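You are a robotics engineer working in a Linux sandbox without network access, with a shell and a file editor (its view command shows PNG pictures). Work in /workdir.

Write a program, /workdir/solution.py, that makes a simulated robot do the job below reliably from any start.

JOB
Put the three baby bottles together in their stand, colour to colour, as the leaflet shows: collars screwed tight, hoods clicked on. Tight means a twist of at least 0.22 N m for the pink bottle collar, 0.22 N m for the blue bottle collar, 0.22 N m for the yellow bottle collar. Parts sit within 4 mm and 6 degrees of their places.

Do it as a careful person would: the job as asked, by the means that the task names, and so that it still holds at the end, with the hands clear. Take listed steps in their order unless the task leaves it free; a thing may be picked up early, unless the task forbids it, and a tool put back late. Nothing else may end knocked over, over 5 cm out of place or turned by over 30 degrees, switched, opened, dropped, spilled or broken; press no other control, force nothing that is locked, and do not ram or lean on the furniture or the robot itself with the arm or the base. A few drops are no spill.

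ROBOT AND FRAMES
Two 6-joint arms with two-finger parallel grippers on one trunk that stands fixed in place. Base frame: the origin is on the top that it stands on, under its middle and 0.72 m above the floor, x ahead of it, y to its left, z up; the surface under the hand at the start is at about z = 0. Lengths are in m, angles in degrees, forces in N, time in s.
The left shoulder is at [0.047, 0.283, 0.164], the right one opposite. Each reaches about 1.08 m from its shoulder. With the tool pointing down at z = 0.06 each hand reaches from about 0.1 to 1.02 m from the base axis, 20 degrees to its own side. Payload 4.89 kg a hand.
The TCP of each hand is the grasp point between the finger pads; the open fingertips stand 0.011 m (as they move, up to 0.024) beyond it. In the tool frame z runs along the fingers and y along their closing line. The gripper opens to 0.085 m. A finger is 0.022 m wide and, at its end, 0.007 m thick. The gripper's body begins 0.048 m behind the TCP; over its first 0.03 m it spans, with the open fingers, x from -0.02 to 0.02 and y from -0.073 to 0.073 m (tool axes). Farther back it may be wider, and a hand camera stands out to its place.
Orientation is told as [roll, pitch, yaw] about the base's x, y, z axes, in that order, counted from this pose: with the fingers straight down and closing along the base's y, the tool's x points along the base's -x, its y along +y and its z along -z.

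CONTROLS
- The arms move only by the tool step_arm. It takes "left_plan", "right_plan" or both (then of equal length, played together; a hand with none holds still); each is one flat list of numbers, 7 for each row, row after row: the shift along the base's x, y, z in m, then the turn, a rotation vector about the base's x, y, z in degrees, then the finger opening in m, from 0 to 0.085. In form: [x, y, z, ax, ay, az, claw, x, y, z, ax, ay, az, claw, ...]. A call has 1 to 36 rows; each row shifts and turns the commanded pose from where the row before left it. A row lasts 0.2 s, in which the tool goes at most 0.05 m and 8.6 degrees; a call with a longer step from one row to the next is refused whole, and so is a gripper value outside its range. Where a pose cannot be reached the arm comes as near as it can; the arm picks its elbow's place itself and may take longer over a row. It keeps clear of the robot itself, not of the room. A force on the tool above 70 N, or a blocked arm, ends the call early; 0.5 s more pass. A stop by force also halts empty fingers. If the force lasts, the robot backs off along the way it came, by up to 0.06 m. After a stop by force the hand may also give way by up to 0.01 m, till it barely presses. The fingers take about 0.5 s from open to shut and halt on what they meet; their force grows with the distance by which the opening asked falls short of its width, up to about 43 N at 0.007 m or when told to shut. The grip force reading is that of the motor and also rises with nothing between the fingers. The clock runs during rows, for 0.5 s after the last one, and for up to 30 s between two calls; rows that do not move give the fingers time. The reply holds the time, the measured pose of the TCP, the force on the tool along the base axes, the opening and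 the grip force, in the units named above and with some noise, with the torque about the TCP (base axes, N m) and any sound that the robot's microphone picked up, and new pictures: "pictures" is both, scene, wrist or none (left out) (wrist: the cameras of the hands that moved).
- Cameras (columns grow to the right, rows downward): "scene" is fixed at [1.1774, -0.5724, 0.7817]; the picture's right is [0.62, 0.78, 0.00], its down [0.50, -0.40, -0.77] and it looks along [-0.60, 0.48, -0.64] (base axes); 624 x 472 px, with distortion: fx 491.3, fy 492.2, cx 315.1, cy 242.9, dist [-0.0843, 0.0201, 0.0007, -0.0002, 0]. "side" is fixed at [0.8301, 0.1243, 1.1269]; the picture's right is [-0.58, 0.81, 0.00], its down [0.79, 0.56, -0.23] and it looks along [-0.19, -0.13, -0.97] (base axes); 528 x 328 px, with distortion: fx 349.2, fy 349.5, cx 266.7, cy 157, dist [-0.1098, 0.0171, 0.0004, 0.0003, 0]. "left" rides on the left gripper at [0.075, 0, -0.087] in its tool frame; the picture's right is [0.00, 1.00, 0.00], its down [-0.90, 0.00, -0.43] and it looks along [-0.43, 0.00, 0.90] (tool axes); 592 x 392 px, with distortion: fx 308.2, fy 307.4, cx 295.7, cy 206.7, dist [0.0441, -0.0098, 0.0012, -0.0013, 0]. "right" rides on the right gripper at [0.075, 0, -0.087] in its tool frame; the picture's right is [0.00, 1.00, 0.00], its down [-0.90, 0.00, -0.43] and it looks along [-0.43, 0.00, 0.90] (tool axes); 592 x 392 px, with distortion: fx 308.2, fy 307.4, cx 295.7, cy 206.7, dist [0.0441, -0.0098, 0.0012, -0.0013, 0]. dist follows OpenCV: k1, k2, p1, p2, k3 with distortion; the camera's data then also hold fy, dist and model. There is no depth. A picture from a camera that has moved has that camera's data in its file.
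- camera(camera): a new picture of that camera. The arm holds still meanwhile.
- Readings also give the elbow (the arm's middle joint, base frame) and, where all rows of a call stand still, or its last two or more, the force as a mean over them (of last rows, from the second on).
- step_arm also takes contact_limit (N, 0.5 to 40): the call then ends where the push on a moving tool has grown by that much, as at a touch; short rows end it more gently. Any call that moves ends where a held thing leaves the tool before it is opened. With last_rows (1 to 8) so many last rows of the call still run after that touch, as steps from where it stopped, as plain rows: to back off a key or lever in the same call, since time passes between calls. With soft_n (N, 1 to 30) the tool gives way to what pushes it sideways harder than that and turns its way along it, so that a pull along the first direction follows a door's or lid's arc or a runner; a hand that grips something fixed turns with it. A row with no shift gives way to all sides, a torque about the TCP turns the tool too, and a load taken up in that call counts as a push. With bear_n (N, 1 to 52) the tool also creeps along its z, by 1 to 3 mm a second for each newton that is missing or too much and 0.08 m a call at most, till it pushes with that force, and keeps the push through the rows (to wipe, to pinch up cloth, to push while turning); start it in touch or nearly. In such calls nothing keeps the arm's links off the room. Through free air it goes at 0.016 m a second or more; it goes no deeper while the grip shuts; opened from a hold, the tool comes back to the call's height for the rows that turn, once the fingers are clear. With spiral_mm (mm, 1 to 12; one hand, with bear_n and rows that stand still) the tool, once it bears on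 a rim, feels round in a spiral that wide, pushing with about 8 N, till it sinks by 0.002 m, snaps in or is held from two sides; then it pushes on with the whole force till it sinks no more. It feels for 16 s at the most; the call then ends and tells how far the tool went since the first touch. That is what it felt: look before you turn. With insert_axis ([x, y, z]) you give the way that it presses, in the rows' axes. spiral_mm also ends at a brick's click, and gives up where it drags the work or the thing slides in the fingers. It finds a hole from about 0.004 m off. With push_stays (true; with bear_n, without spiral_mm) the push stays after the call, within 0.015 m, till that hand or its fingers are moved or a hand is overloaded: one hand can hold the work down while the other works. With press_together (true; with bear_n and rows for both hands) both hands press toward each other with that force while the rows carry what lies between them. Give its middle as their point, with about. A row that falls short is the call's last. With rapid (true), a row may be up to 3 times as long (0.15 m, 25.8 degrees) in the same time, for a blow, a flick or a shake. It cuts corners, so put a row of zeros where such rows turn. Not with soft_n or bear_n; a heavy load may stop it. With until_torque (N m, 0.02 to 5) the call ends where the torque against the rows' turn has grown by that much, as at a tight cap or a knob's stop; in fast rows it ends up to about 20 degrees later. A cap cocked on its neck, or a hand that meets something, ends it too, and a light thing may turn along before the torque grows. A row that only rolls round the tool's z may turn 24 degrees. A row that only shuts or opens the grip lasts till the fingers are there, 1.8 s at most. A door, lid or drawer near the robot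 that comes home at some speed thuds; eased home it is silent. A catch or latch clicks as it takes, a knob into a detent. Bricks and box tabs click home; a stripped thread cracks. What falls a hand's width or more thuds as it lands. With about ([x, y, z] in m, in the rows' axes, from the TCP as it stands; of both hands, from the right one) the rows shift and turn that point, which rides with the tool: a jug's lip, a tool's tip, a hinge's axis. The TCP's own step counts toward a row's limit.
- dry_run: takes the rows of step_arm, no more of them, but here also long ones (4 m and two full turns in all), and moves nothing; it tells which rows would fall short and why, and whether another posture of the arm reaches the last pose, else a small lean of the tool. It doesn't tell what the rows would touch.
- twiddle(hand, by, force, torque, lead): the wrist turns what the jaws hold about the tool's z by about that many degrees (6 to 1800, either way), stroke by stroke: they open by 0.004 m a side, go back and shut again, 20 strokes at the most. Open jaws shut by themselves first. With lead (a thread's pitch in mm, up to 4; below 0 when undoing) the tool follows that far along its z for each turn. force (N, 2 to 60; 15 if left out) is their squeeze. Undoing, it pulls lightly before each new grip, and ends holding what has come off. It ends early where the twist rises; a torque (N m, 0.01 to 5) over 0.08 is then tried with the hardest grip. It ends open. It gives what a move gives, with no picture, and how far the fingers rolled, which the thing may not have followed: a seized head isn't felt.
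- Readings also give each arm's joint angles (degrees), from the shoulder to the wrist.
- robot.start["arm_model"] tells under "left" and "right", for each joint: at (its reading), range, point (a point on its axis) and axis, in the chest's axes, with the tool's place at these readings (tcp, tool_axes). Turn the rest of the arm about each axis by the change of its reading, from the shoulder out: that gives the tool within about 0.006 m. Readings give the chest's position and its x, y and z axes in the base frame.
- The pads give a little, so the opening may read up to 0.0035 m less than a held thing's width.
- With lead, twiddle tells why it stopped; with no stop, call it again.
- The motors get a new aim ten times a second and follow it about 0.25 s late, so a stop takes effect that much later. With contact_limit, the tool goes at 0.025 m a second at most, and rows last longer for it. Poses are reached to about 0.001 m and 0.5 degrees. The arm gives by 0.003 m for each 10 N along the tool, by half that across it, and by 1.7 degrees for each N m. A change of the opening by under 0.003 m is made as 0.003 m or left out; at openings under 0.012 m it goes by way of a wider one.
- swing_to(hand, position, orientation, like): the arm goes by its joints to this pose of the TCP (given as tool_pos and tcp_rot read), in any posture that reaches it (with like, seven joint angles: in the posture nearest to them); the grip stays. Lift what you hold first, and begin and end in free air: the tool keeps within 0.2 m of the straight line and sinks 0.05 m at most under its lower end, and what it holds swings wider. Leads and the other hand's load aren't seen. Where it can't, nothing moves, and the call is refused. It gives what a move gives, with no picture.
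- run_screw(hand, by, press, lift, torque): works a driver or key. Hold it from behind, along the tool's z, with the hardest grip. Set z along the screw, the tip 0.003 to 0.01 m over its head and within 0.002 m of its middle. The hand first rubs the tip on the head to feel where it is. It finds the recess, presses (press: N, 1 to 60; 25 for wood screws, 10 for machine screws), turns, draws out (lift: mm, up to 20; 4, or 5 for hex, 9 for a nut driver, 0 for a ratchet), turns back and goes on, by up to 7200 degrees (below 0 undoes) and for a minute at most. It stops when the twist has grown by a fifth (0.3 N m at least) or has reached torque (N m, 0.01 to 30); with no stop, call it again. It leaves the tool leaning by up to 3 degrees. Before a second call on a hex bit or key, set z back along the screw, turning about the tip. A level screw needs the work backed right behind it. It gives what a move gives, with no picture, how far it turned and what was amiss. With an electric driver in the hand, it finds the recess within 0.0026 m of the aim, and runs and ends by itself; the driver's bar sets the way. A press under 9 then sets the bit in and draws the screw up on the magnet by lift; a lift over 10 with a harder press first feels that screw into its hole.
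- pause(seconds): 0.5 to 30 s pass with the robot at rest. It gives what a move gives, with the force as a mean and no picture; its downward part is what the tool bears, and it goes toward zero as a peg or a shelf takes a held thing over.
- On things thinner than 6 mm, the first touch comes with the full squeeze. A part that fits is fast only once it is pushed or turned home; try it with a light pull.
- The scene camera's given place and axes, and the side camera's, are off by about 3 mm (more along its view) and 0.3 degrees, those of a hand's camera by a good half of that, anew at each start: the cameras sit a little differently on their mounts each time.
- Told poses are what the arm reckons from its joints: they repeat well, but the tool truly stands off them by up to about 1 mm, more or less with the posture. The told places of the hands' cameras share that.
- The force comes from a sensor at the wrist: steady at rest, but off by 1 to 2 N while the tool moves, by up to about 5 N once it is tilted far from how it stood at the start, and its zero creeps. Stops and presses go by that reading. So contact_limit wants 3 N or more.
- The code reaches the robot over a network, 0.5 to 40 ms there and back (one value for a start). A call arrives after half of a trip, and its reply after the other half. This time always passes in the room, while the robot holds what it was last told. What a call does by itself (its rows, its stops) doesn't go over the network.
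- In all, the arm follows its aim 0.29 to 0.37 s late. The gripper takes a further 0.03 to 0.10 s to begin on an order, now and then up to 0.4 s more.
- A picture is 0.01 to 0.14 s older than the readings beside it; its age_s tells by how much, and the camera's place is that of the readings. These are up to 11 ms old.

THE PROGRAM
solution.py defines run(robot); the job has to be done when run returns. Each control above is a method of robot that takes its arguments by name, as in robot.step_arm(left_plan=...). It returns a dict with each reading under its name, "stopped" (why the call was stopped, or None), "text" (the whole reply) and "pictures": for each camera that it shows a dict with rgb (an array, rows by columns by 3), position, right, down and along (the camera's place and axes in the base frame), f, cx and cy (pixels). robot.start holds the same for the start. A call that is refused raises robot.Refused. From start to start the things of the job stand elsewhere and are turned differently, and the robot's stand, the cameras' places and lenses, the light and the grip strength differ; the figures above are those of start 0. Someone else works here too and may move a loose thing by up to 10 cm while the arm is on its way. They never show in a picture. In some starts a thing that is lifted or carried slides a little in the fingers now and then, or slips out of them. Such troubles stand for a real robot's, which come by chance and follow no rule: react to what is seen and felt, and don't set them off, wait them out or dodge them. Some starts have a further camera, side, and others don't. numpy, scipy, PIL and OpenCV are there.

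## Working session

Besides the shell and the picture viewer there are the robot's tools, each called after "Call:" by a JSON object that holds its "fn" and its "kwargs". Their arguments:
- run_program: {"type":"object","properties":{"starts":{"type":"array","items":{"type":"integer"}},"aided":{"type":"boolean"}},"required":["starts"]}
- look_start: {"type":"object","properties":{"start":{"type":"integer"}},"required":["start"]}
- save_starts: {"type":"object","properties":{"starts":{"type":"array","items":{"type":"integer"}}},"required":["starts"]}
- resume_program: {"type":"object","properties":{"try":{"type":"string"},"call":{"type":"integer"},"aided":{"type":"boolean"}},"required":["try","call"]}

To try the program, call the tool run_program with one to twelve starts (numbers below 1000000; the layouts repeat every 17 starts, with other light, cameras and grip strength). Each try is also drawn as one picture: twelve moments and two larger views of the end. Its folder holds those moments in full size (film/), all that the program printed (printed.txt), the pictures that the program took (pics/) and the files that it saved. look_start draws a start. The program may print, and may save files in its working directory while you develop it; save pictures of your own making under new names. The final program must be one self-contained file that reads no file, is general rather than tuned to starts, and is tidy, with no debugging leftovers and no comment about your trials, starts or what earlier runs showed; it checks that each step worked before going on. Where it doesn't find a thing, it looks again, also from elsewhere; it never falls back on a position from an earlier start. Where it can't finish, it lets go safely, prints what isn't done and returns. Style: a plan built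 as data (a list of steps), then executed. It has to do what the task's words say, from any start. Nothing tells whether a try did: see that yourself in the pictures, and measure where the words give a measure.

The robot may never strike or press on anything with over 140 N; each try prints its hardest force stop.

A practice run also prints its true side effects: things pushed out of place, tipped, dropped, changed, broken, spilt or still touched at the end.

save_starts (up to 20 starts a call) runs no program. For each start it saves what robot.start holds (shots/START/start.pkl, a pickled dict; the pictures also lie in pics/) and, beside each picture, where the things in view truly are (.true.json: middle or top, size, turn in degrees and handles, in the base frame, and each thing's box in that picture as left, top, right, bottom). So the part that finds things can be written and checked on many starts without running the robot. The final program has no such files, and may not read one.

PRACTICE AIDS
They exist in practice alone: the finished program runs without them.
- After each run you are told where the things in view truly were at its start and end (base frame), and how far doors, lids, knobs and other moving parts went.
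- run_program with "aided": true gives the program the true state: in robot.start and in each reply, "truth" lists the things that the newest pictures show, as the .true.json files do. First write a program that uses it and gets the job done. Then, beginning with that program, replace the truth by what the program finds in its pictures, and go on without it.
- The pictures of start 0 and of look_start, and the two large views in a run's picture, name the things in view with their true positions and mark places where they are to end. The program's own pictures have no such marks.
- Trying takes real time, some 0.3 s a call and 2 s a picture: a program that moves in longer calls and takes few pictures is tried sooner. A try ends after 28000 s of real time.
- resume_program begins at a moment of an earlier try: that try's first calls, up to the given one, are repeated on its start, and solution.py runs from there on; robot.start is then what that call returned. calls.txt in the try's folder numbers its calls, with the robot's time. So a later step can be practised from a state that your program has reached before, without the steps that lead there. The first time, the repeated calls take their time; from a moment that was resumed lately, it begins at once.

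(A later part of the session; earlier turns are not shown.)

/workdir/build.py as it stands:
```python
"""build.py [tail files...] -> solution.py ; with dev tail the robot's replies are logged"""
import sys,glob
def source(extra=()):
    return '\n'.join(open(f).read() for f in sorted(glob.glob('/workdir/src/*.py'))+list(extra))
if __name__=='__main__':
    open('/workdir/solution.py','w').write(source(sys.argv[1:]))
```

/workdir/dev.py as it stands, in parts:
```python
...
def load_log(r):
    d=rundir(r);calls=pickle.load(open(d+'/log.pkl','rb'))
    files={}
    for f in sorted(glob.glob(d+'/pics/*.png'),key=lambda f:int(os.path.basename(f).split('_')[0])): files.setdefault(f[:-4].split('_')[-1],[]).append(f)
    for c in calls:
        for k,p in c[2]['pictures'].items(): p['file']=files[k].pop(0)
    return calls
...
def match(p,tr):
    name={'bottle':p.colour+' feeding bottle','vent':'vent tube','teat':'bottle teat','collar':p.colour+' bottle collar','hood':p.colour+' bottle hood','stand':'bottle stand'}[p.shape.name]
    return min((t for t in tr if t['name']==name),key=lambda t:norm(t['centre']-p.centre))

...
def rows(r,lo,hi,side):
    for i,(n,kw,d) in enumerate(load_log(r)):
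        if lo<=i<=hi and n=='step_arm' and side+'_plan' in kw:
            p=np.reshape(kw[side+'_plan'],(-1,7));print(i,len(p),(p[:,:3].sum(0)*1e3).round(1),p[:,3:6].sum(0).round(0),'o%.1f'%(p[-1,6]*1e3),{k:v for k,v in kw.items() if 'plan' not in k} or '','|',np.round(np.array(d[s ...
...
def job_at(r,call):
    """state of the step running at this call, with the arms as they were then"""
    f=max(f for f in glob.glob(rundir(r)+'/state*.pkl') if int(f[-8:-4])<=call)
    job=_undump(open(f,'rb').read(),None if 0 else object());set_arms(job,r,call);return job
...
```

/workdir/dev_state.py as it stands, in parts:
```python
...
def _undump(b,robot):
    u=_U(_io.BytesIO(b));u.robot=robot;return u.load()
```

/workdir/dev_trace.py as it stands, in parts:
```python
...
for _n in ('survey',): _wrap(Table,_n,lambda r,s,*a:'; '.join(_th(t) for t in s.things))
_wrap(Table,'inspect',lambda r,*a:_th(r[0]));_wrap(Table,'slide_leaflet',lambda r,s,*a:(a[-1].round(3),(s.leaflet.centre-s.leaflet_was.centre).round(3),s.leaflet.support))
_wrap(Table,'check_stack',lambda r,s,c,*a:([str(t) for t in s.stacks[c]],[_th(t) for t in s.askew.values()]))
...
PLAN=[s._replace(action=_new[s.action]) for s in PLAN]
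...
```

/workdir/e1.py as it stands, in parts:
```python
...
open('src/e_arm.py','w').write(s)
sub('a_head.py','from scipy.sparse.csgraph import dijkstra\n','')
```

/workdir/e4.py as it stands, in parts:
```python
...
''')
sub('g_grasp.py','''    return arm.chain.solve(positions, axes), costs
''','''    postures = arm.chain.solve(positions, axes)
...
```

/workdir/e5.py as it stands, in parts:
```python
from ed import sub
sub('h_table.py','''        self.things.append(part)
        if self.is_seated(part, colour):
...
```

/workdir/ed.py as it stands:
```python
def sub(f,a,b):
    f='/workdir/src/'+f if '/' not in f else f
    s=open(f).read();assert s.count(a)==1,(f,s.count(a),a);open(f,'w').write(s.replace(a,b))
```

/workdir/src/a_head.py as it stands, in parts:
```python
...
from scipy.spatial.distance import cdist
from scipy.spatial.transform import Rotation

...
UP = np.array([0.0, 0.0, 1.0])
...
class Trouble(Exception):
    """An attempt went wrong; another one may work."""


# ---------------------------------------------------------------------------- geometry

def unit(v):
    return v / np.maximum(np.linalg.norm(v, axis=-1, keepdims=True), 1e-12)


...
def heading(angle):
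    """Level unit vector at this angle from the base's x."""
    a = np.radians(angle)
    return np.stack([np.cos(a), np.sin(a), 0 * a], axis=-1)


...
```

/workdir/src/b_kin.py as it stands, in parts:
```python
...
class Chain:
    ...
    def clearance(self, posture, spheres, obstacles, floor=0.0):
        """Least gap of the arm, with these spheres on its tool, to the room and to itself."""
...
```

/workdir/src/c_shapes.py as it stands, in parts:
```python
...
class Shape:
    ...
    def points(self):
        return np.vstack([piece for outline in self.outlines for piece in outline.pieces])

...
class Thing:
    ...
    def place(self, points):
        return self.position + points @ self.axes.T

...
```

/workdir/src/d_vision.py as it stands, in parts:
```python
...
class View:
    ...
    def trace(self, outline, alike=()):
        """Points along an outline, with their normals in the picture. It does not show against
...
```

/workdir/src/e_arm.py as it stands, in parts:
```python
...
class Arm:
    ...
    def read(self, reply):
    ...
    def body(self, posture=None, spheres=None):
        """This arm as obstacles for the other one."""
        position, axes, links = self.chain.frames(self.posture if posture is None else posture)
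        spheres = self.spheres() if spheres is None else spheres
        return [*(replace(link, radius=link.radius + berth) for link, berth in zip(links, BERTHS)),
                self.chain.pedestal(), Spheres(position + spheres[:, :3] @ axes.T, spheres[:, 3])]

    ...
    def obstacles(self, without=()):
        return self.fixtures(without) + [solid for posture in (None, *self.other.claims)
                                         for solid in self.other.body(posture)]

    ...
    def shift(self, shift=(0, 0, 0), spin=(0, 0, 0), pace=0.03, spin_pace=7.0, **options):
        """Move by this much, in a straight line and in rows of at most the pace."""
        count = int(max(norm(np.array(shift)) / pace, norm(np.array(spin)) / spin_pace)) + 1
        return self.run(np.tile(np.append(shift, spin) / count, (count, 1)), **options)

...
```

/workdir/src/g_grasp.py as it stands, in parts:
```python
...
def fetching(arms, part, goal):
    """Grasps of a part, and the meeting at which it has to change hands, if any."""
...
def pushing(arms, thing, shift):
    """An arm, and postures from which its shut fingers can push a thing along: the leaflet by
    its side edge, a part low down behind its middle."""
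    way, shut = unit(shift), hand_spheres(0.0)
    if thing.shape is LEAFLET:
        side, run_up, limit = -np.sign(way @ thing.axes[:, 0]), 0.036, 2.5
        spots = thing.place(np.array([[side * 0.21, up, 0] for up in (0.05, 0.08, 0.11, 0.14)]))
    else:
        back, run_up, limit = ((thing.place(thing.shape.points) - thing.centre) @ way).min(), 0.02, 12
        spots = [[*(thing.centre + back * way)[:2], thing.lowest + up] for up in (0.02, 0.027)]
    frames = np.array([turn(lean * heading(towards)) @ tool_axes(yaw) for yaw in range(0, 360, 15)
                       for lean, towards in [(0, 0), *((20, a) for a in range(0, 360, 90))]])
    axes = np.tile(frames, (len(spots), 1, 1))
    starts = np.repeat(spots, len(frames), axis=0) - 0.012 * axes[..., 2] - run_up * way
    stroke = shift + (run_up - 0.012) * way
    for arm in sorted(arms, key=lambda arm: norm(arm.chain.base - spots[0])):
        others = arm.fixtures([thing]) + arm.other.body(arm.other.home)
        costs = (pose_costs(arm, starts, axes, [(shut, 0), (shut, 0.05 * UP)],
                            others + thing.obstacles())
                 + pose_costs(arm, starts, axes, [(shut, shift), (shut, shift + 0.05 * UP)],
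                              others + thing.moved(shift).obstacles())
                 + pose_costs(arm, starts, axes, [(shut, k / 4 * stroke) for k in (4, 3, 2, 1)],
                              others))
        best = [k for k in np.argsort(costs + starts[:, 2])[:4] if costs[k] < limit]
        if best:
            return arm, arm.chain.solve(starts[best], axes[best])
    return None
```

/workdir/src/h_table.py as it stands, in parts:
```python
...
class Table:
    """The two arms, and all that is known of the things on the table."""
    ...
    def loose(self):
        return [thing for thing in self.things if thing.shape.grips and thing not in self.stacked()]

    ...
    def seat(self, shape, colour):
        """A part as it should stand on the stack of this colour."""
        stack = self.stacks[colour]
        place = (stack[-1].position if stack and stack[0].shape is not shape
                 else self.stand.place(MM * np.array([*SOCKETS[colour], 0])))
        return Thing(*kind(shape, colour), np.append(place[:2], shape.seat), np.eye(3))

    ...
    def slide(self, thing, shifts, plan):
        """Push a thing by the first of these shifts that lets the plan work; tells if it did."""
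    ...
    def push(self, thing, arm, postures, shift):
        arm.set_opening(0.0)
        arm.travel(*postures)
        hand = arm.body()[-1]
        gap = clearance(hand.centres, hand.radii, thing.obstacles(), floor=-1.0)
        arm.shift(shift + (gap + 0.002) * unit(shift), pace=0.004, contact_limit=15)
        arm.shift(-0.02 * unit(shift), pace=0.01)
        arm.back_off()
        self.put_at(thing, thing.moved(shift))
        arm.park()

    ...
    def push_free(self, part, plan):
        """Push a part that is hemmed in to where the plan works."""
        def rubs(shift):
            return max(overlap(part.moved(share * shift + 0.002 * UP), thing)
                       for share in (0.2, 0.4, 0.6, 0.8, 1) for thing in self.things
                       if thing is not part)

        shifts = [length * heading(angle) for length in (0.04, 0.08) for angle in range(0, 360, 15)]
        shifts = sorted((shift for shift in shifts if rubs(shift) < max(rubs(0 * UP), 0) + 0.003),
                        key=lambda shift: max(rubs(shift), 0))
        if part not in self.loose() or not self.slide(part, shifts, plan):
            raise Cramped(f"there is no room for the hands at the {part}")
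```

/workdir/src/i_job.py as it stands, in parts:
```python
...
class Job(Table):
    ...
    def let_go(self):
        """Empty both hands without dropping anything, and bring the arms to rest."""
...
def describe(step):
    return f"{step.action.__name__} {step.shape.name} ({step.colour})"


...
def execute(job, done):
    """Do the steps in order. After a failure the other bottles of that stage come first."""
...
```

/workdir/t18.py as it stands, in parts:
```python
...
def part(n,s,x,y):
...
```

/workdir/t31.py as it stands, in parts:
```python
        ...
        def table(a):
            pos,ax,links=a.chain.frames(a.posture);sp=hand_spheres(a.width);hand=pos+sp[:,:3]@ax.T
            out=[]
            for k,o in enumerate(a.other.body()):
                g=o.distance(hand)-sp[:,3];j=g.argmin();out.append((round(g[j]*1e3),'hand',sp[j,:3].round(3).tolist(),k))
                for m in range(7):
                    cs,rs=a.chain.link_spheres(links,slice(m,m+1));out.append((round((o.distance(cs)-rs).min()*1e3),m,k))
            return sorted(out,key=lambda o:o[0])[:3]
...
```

```bash
cd /workdir && sed -n 1,24p src/a_head.py; python3 - <<'E'
from ed import sub
sub('a_head.py','''    """An attempt went wrong; another one may work."""
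''','''    """An attempt went wrong; another one may work."""


class Cramped(Trouble):
    """There is no way to get at something as things stand."""
''')
sub('h_table.py','''        """Push a part that is hemmed in to where the plan works."""
''','''        """Push a part that is hemmed in to where the plan works, but not toward the table's edge."""
''')
sub('h_table.py','''        shifts = [length * heading(angle) for length in (0.04, 0.08) for angle in range(0, 360, 15)]
        shifts = sorted((shift for shift in shifts if rubs(shift) < max(rubs(0 * UP), 0) + 0.003),
                        key=lambda shift: max(rubs(shift), 0))
        if part not in self.loose() or not self.slide(part, shifts, plan):''','''        table = Delaunay(np.vstack([thing.place(thing.shape.points)[:, :2] for thing in self.things]))
        shifts = [length * heading(angle) for length in (0.04, 0.08) for angle in range(0, 360, 15)]
        shifts = sorted((shift for shift in shifts if rubs(shift) < max(rubs(0 * UP), 0) + 0.003
                         and table.find_simplex((part.centre + shift)[:2]) >= 0),
                        key=lambda shift: max(rubs(shift), 0))
        if part not in self.loose() or not self.slide(part, shifts, plan):''')
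sub('a_head.py','from scipy.spatial.transform','from scipy.spatial import Delaunay\nfrom scipy.spatial.transform')
E
sed -i "s/_wrap(Table,'slide_leaflet',lambda r,s,\*a:(a\[-1\].round(3),(s.leaflet.centre-s.leaflet_was.centre).round(3),s.leaflet.support))/_wrap(Table,'push',lambda r,s,*a:a[-1].round(3));_wrap(Table,'push_free');_wrap(Table,'refit_leaflet',lambda r,s,*a:_th(s.leaflet))/" dev_trace.py; grep -c push_free dev_trace.py; cat dev_state.py dev_probe_state.py mk.sh
cat > t38.py <<'E'
from dev import *
job=job_at('027_start12',163)
for t in job.things: t.pinch=(0,0,0)
v=[t for t in job.loose() if t.shape is VENT][0];goal=job.seat(VENT,'yellow')
Table.clear_way=lambda s,a:None
Table.push=lambda s,*a:print('push',a[1].side,a[2][0],a[3])
t=time.time()
job.push_free(v,lambda:fetching(job.arms,v,goal));print(time.time()-t)
E
python3 t38.py
```

```text
"""Assemble three baby bottles in their stand, in the order of the leaflet.

The hand cameras survey the table, and known shapes are fitted to the pictures. Every move is
checked against that model of the table. Each part is measured before it is gripped, in the
hand, and again after it has been put in place. Lengths are in metres, angles in degrees.
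"""
import itertools
from collections import Counter, namedtuple
from contextlib import suppress
from dataclasses import dataclass, replace
from functools import cached_property

import cv2
import numpy as np
from scipy import ndimage
from scipy.spatial.distance import cdist
from scipy.spatial.transform import Rotation

MM = 1e-3
UP = np.array([0.0, 0.0, 1.0])
TOOL_DOWN = np.diag([-1.0, 1.0, -1.0])
COLOURS = ("pink", "blue", "yellow")


1

import pickle as _pk, io as _io
class _P(_pk.Pickler):
    def persistent_id(s,o):
        g=globals()
        if isinstance(o,Shape): return ('shape',o.name)
        if isinstance(o,type) and g.get(o.__name__) is o and o.__module__==__name__: return ('cls',o.__name__)
        if o is s.robot: return ('robot',)
        if isinstance(o,np.ndarray) and o.size>100000: return ('none',)
class _U(_pk.Unpickler):
    def persistent_load(s,p):
        g=globals()
        if p[0]=='shape': return next(v for v in g.values() if isinstance(v,Shape) and v.name==p[1])
        return g[p[1]] if p[0]=='cls' else s.robot if p[0]=='robot' else None
def _dump(job):
    f=_io.BytesIO();p=_P(f);p.robot=job.robot;p.dump(job);return f.getvalue()
def _undump(b,robot):
    u=_U(_io.BytesIO(b));u.robot=robot;return u.load()

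START=b'\x80\x04\x95\xed\x06\x00\x00\x00\x00\x00\x00}\x94(\x8c\tarm_model\x94}\x94(\x8c\x04left\x94}\x94(\x8c\x02at\x94]\x94(G@\x15\xb8Q\xeb\x85\x1e\xb8G\xc0\x0c\x00\x00\x00\x00\x00\x00G\x00\x00\x00\x00\x00\x00\x00\x00G@Y\xc0\xa3\xd7\n=qG@X\xe3\xd7\n=p\xa4G@V\x80\x00\x00\x00\x00\x00G@\x16\n=p\xa3\xd7\ne\x8c\x05range\x94]\x94(]\x94(G\xc0e@\x00\x00\x00\x00\x00G@e@\x00\x00\x00\x00\x00e]\x94(G\xc0W\xc0\x00\x00\x00\x00\x00G@\\\x00\x00\x00\x00\x00\x00e]\x94(G\x00\x00\x00\x00\x00\x00\x00\x00G\x00\x00\x00\x00\x00\x00\x00\x00e]\x94(G@\x00\x00\x00\x00\x00\x00\x00G@d\x80\x00\x00\x00\x00\x00e]\x94(G\xc0P\x80\x00\x00\x00\x00\x00G@q\x10\x00\x00\x00\x00\x00e]\x94(G\xc0e@\x00\x00\x00\x00\x00G@e@\x00\x00\x00\x00\x00e]\x94(G\xc0e\xe0\x00\x00\x00\x00\x00G@e\xe0\x00\x00\x00\x00\x00ee\x8c\x05point\x94]\x94(]\x94(G?\xae\xb8Q\xeb\x85\x1e\xb8G?\xda\xe1G\xae\x14z\xe1G\x00\x00\x00\x00\x00\x00\x00\x00e]\x94(G?\xa8\x03F\xdc]c\x88G?\xd2\x16\x1eOv_\xd9G\x00\x00\x00\x00\x00\x00\x00\x00e]\x94(G?\xa8\x03F\xdc]c\x88G?\xd2\x16\x1eOv_\xd9G\x00\x00\x00\x00\x00\x00\x00\x00e]\x94(G?\xa1&\xe9x\xd4\xfd\xf4G?\xda\x97\x8dO\xdf;dG?\xdb&\x17\xc1\xbd\xa5\x12e]\x94(G?\xda\xc7\x10\xcb)^\x9eG?\xd8?\xe5\xc9\x1d\x14\xe4G?\xd7\x00h\xdb\x8b\xacqe]\x94(G?\xda\x02u%F\n\xa6G?\xd0(\xf5\xc2\x8f\\)G?\xd7\x00h\xdb\x8b\xacqe]\x94(G?\xe01&\xe9x\xd4\xfeG?\xcf\x1a\x9f\xbev\xc8\xb4G?\xd0\x9b\xa5\xe3S\xf7\xcfee\x8c\x04axis\x94]\x94(]\x94(G\x00\x00\x00\x00\x00\x00\x00\x00G\x00\x00\x00\x00\x00\x00\x00\x00G\xbf\xf0\x00\x00\x00\x00\x00\x00e]\x94(G?\xb87\xb4\xa23\x9c\x0fG?\xef\xdb"\xd0\xe5`BG\x00\x00\x00\x00\x00\x00\x00\x00e]\x94(G\x00\x00\x00\x00\x00\x00\x00\x00G\x00\x00\x00\x00\x00\x00\x00\x00G\x00\x00\x00\x00\x00\x00\x00\x00e]\x94(G?\xb87\xb4\xa23\x9c\x0fG?\xef\xdb"\xd0\xe5`BG\x00\x00\x00\x00\x00\x00\x00\x00e]\x94(G\xbf\xb87\xb4\xa23\x9c\x0fG\xbf\xef\xdb"\xd0\xe5`BG\x00\x00\x00\x00\x00\x00\x00\x00e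]\x94(G?\xef\xdb"\xd0\xe5`BG\xbf\xb87\xb4\xa23\x9c\x0fG?J6\xe2\xeb\x1cC-e]\x94(G\xbfJ6\xe2\xeb\x1cC-G?*6\xe2\xeb\x1cC-G?\xf0\x00\x00\x00\x00\x00\x00ee\x8c\x06slides\x94]\x94(\x89\x89\x89\x89\x89\x89\x89e\x8c\x03tcp\x94]\x94(G?\xe01\xf8\xa0\x90-\xe0G?\xcf\x1a\x9f\xbev\xc8\xb4G?\xbe\x14z\xe1G\xae\x14e\x8c\ttool_axes\x94]\x94(]\x94(G\xbf\xf0\x00\x00\x00\x00\x00\x00G\xbfV\xf0\x06\x8d\xb8\xba\xc7G\xbfJ6\xe2\xeb\x1cC-e]\x94(G\xbfV\xf0\x06\x8d\xb8\xba\xc7G?\xf0\x00\x00\x00\x00\x00\x00G\xbf*6\xe2\xeb\x1cC-e]\x94(G?J6\xe2\xeb\x1cC-G\xbf*6\xe2\xeb\x1cC-G\xbf\xf0\x00\x00\x00\x00\x00\x00eeu\x8c\x05right\x94}\x94(h\x05]\x94(G\xc0\x0e\xa3\xd7\n=p\xa4G@\x1c\x00\x00\x00\x00\x00\x00G\x00\x00\x00\x00\x00\x00\x00\x00G@W\x82\x8f\\(\xf5\xc3G@YB\x8f\\(\xf5\xc3G@V\x7f\\(\xf5\xc2\x8fG\xc0\x0e\xa3\xd7\n=p\xa4eh\x07]\x94(]\x94(G\xc0e@\x00\x00\x00\x00\x00G@e@\x00\x00\x00\x00\x00e]\x94(G\xc0W\xc0\x00\x00\x00\x00\x00G@\\\x00\x00\x00\x00\x00\x00e]\x94(G\x00\x00\x00\x00\x00\x00\x00\x00G\x00\x00\x00\x00\x00\x00\x00\x00e]\x94(G@\x00\x00\x00\x00\x00\x00\x00G@d\x80\x00\x00\x00\x00\x00e]\x94(G\xc0P\x80\x00\x00\x00\x00\x00G@q\x10\x00\x00\x00\x00\x00e]\x94(G\xc0e@\x00\x00\x00\x00\x00G@e@\x00\x00\x00\x00\x00e]\x94(G\xc0e\xe0\x00\x00\x00\x00\x00G@e\xe0\x00\x00\x00\x00\x00eeh\x10]\x94(]\x94(G?\xae\xb8Q\xeb\x85\x1e\xb8G\xbf\xda\xe1G\xae\x14z\xe1G\x00\x00\x00\x00\x00\x00\x00\x00e]\x94(G?\xb1\xb7\x17X\xe2\x19eG\xbf\xd2\x114\x04\xeaJ\x8cG\x00\x00\x00\x00\x00\x00\x00\x00e]\x94(G?\xb1\xb7\x17X\xe2\x19eG\xbf\xd2\x114\x04\xeaJ\x8cG\x00\x00\x00\x00\x00\x00\x00\x00e]\x94(G?\xbc\xb9#\xa2\x9cw\x9aG\xbf\xda\xa7\xef\x9d\xb2-\x0eG?\xdb\x00h\xdb\x8b\xacqe]\x94(G?\xdf\xc0\x1a6\xe2\xeb\x1cG\xbf\xdcM\x01:\x92\xa3\x05G?\xd61\xf8\xa0\x90-\xe0e]\x94(G?\xe0$\xdd/\x1a\x9f\xbeG\xbf\xd4/\x83{J#:G?\xd61\xf8\xa0\x90-\xe0e]\x94(G?\xe3Vl\xf4\x1f!-G\xbf\xd4\x9dIQ\x82\xa9\x93G?\xcf\x93\xdd\x97\xf6+keeh\x19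]\x94(]\x94(G\x00\x00\x00\x00\x00\x00\x00\x00G\x00\x00\x00\x00\x00\x00\x00\x00G?\xf0\x00\x00\x00\x00\x00\x00e]\x94(G?\xb1\x13@N\xa4\xa8\xc1G?\xef\xed\xfaC\xfe\\\x92G\x00\x00\x00\x00\x00\x00\x00\x00e]\x94(G\x00\x00\x00\x00\x00\x00\x00\x00G\x00\x00\x00\x00\x00\x00\x00\x00G\x00\x00\x00\x00\x00\x00\x00\x00e]\x94(G?\xb1\x13@N\xa4\xa8\xc1G?\xef\xed\xfaC\xfe\\\x92G\x00\x00\x00\x00\x00\x00\x00\x00e]\x94(G\xbf\xb1\x13@N\xa4\xa8\xc1G\xbf\xef\xed\xfaC\xfe\\\x92G\x00\x00\x00\x00\x00\x00\x00\x00e]\x94(G\xbf\xef\xed\xfaC\xfe\\\x92G?\xb1\x13@N\xa4\xa8\xc1G?\x1a6\xe2\xeb\x1cC-e]\x94(G\xbf\x1a6\xe2\xeb\x1cC-G?\x1a6\xe2\xeb\x1cC-G\xbf\xf0\x00\x00\x00\x00\x00\x00eeh"]\x94(\x89\x89\x89\x89\x89\x89\x89eh$]\x94(G?\xe3Vl\xf4\x1f!-G\xbf\xd4\x9dIQ\x82\xa9\x93G?\xba\xcd\x9e\x83\xe4%\xafeh&]\x94(]\x94(G\xbf\xf0\x00\x00\x00\x00\x00\x00G\xbf\x1a6\xe2\xeb\x1cC-G?\x1a6\xe2\xeb\x1cC-e]\x94(G\xbf\x1a6\xe2\xeb\x1cC-G?\xf0\x00\x00\x00\x00\x00\x00G?\x1a6\xe2\xeb\x1cC-e]\x94(G\xbf\x1a6\xe2\xeb\x1cC-G?\x1a6\xe2\xeb\x1cC-G\xbf\xf0\x00\x00\x00\x00\x00\x00eeuu\x8c\x0echest position\x94]\x94(G\xbf\x1a6\xe2\xeb\x1cC-G\x00\x00\x00\x00\x00\x00\x00\x00G?\xc4\xfd\xf3\xb6E\xa1\xcbeu.'
python3 build.py dev_state.py dev_trace.py "$@" dev_log.py && python3 -c "import solution"
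push right [ 18.2874   6.6277 134.2945  -0.      90.     -71.7126] [0.04 0.   0.  ]
5.111718654632568
```

```bash
cd /workdir && cat > mkres.py <<'E'
"""python3 mkres.py RUN CALL [last stage] : dev build that carries on from the job state saved at that call"""
import sys,re,os
run,call=sys.argv[1],int(sys.argv[2]);last=int(sys.argv[3]) if len(sys.argv)>3 else 9
state=open(f'runs/{run}/state{call:04d}.pkl','rb').read()
done=set();cur=None
for l in open(f'runs/{run}/trace.txt'):
    m=re.match(r'\[(\d+)\] > (put|screw|tighten|press) ([a-z ]+) (pink|blue|yellow)$',l.strip())
    if m and not (m[2]=='put' and m[3]=='closed bottle'):
        if int(m[1])>=call: break
        cur=(m[2],m[3],m[4]);done.add(cur)
    if re.match(r'\[\d+\] !! (put|screw|tighten|press) ',l): done.discard(cur)
open('dev_resume.py','w').write(f'''
STATE={state!r}
DONE={done!r}
def _run0(robot):
    job=_undump(STATE,robot)
    job.arms[0].opening=job.arms[0].width
    job.arms[0].run([],still=1)
    done={{s for s in PLAN if (s.action.__name__,s.shape.name,s.colour) in DONE or s.stage>{last}}}
    execute(job,done);job.let_go()
    print([describe(s) for s in PLAN if s not in done])
''')
os.system('sh mk.sh dev_resume.py')
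E
python3 mkres.py 027_start12 162 1; cat dev_log.py; grep -n "^162 \|^161 " runs/027_start12/calls.txt
```

```text
import pickle as _pickle, traceback as _tb
class _Logged:
    def __init__(s,robot):
        s._r=robot;s.start=robot.start;s.Refused=robot.Refused;s.calls=[('start',{},s._strip(robot.start))]
    def _strip(s,d):
        d=dict(d);d['pictures']={k:{a:b for a,b in p.items() if a!='rgb'} for k,p in d.get('pictures',{}).items()};return d
    def __getattr__(s,name):
        def call(**kw):
            d=getattr(s._r,name)(**kw);s.calls.append((name,kw,s._strip(d)));return d
        return call
_run=run
def run(robot):
    log=_Logged(robot)
    try: _run(log)
    except Exception: _tb.print_exc()
    finally: _pickle.dump(log.calls,open('log.pkl','wb'))
161:161 346.1 s camera
162:162 350.2 s step_arm
```

Call:
{"fn": "resume_program", "kwargs": {"try": "027_start12", "call": 162, "aided": true}}

```text
start 12: the program ran to its end; ended at 1610 s after 539 calls; force stops 0; side effects: none; picture: runs/031_start12/film.png
truly, at the start (base frame, m): bottle stand middle [0.473, -0.02, 0.011], turned 90.0 degrees; pink feeding bottle middle [0.396, -0.116, 0.025], turned 179.0 degrees; vent tube middle [0.453, -0.169, 0.011], turned -46.0 degrees; bottle teat middle [0.578, -0.352, 0.027], turned -126.0 degrees; blue feeding bottle middle [0.436, -0.422, 0.059], turned 14.0 degrees; vent tube middle [0.563, -0.174, 0.04], turned -178.0 degrees; bottle teat middle [0.665, -0.349, 0.021], turned 159.0 degrees; yellow feeding bottle middle [0.387, -0.308, 0.059], turned 117.0 degrees; vent tube middle [0.536, -0.231, 0.021], turned -45.0 degrees; bottle teat middle [0.518, -0.442, 0.021], turned -75.0 degrees; pink bottle collar middle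 [0.625, 0.334, 0.02], turned 176.0 degrees; pink bottle hood middle [0.509, 0.157, 0.031], turned -176.0 degrees; blue bottle collar middle [0.535, 0.407, 0.015], turned -4.0 degrees; blue bottle hood middle [0.468, 0.244, 0.031], turned -17.0 degrees; yellow bottle collar middle [0.39, 0.203, 0.02], turned 19.0 degrees; yellow bottle hood middle [0.394, 0.294, 0.031], turned -104.0 degrees
truly, at the end (base frame, m): bottle stand middle [0.473, -0.021, 0.011], turned 90.0 degrees; pink feeding bottle middle [0.466, -0.107, 0.054], turned -34.0 degrees; vent tube middle [0.468, 0.064, 0.078], turned 144.0 degrees; bottle teat middle [0.466, -0.107, 0.122], turned 82.0 degrees; blue feeding bottle middle [0.467, -0.021, 0.054], turned -169.0 degrees; vent tube middle [0.467, -0.107, 0.078], turned 13.0 degrees; bottle teat middle [0.468, 0.064, 0.122], turned -80.0 degrees; yellow feeding bottle middle [0.468, 0.065, 0.054], turned -126.0 degrees; vent tube middle [0.467, -0.02, 0.078], turned -3.0 degrees; bottle teat middle [0.468, -0.02, 0.122], turned -144.0 degrees; pink bottle collar middle [0.466, -0.107, 0.102], turned -126.0 degrees; pink bottle hood middle [0.466, -0.107, 0.125], turned 164.0 degrees; blue bottle collar middle [0.467, -0.021, 0.102], turned -74.0 degrees; blue bottle hood middle [0.467, -0.021, 0.125], turned -37.0 degrees; yellow bottle collar middle [0.468, 0.065, 0.102], turned -149.0 degrees; yellow bottle hood middle [0.468, 0.065, 0.125], turned -124.0 degrees
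put vent (yellow): there is no room for the hands
put vent (yellow): there is no room for the hands
put vent (yellow): there is no room for the hands
put vent (yellow): the fingers did not shut on the vent as they should
pink collar: 0.49 N m
blue collar: 0.48 N m
yellow collar: 0.57 N m
[]
```

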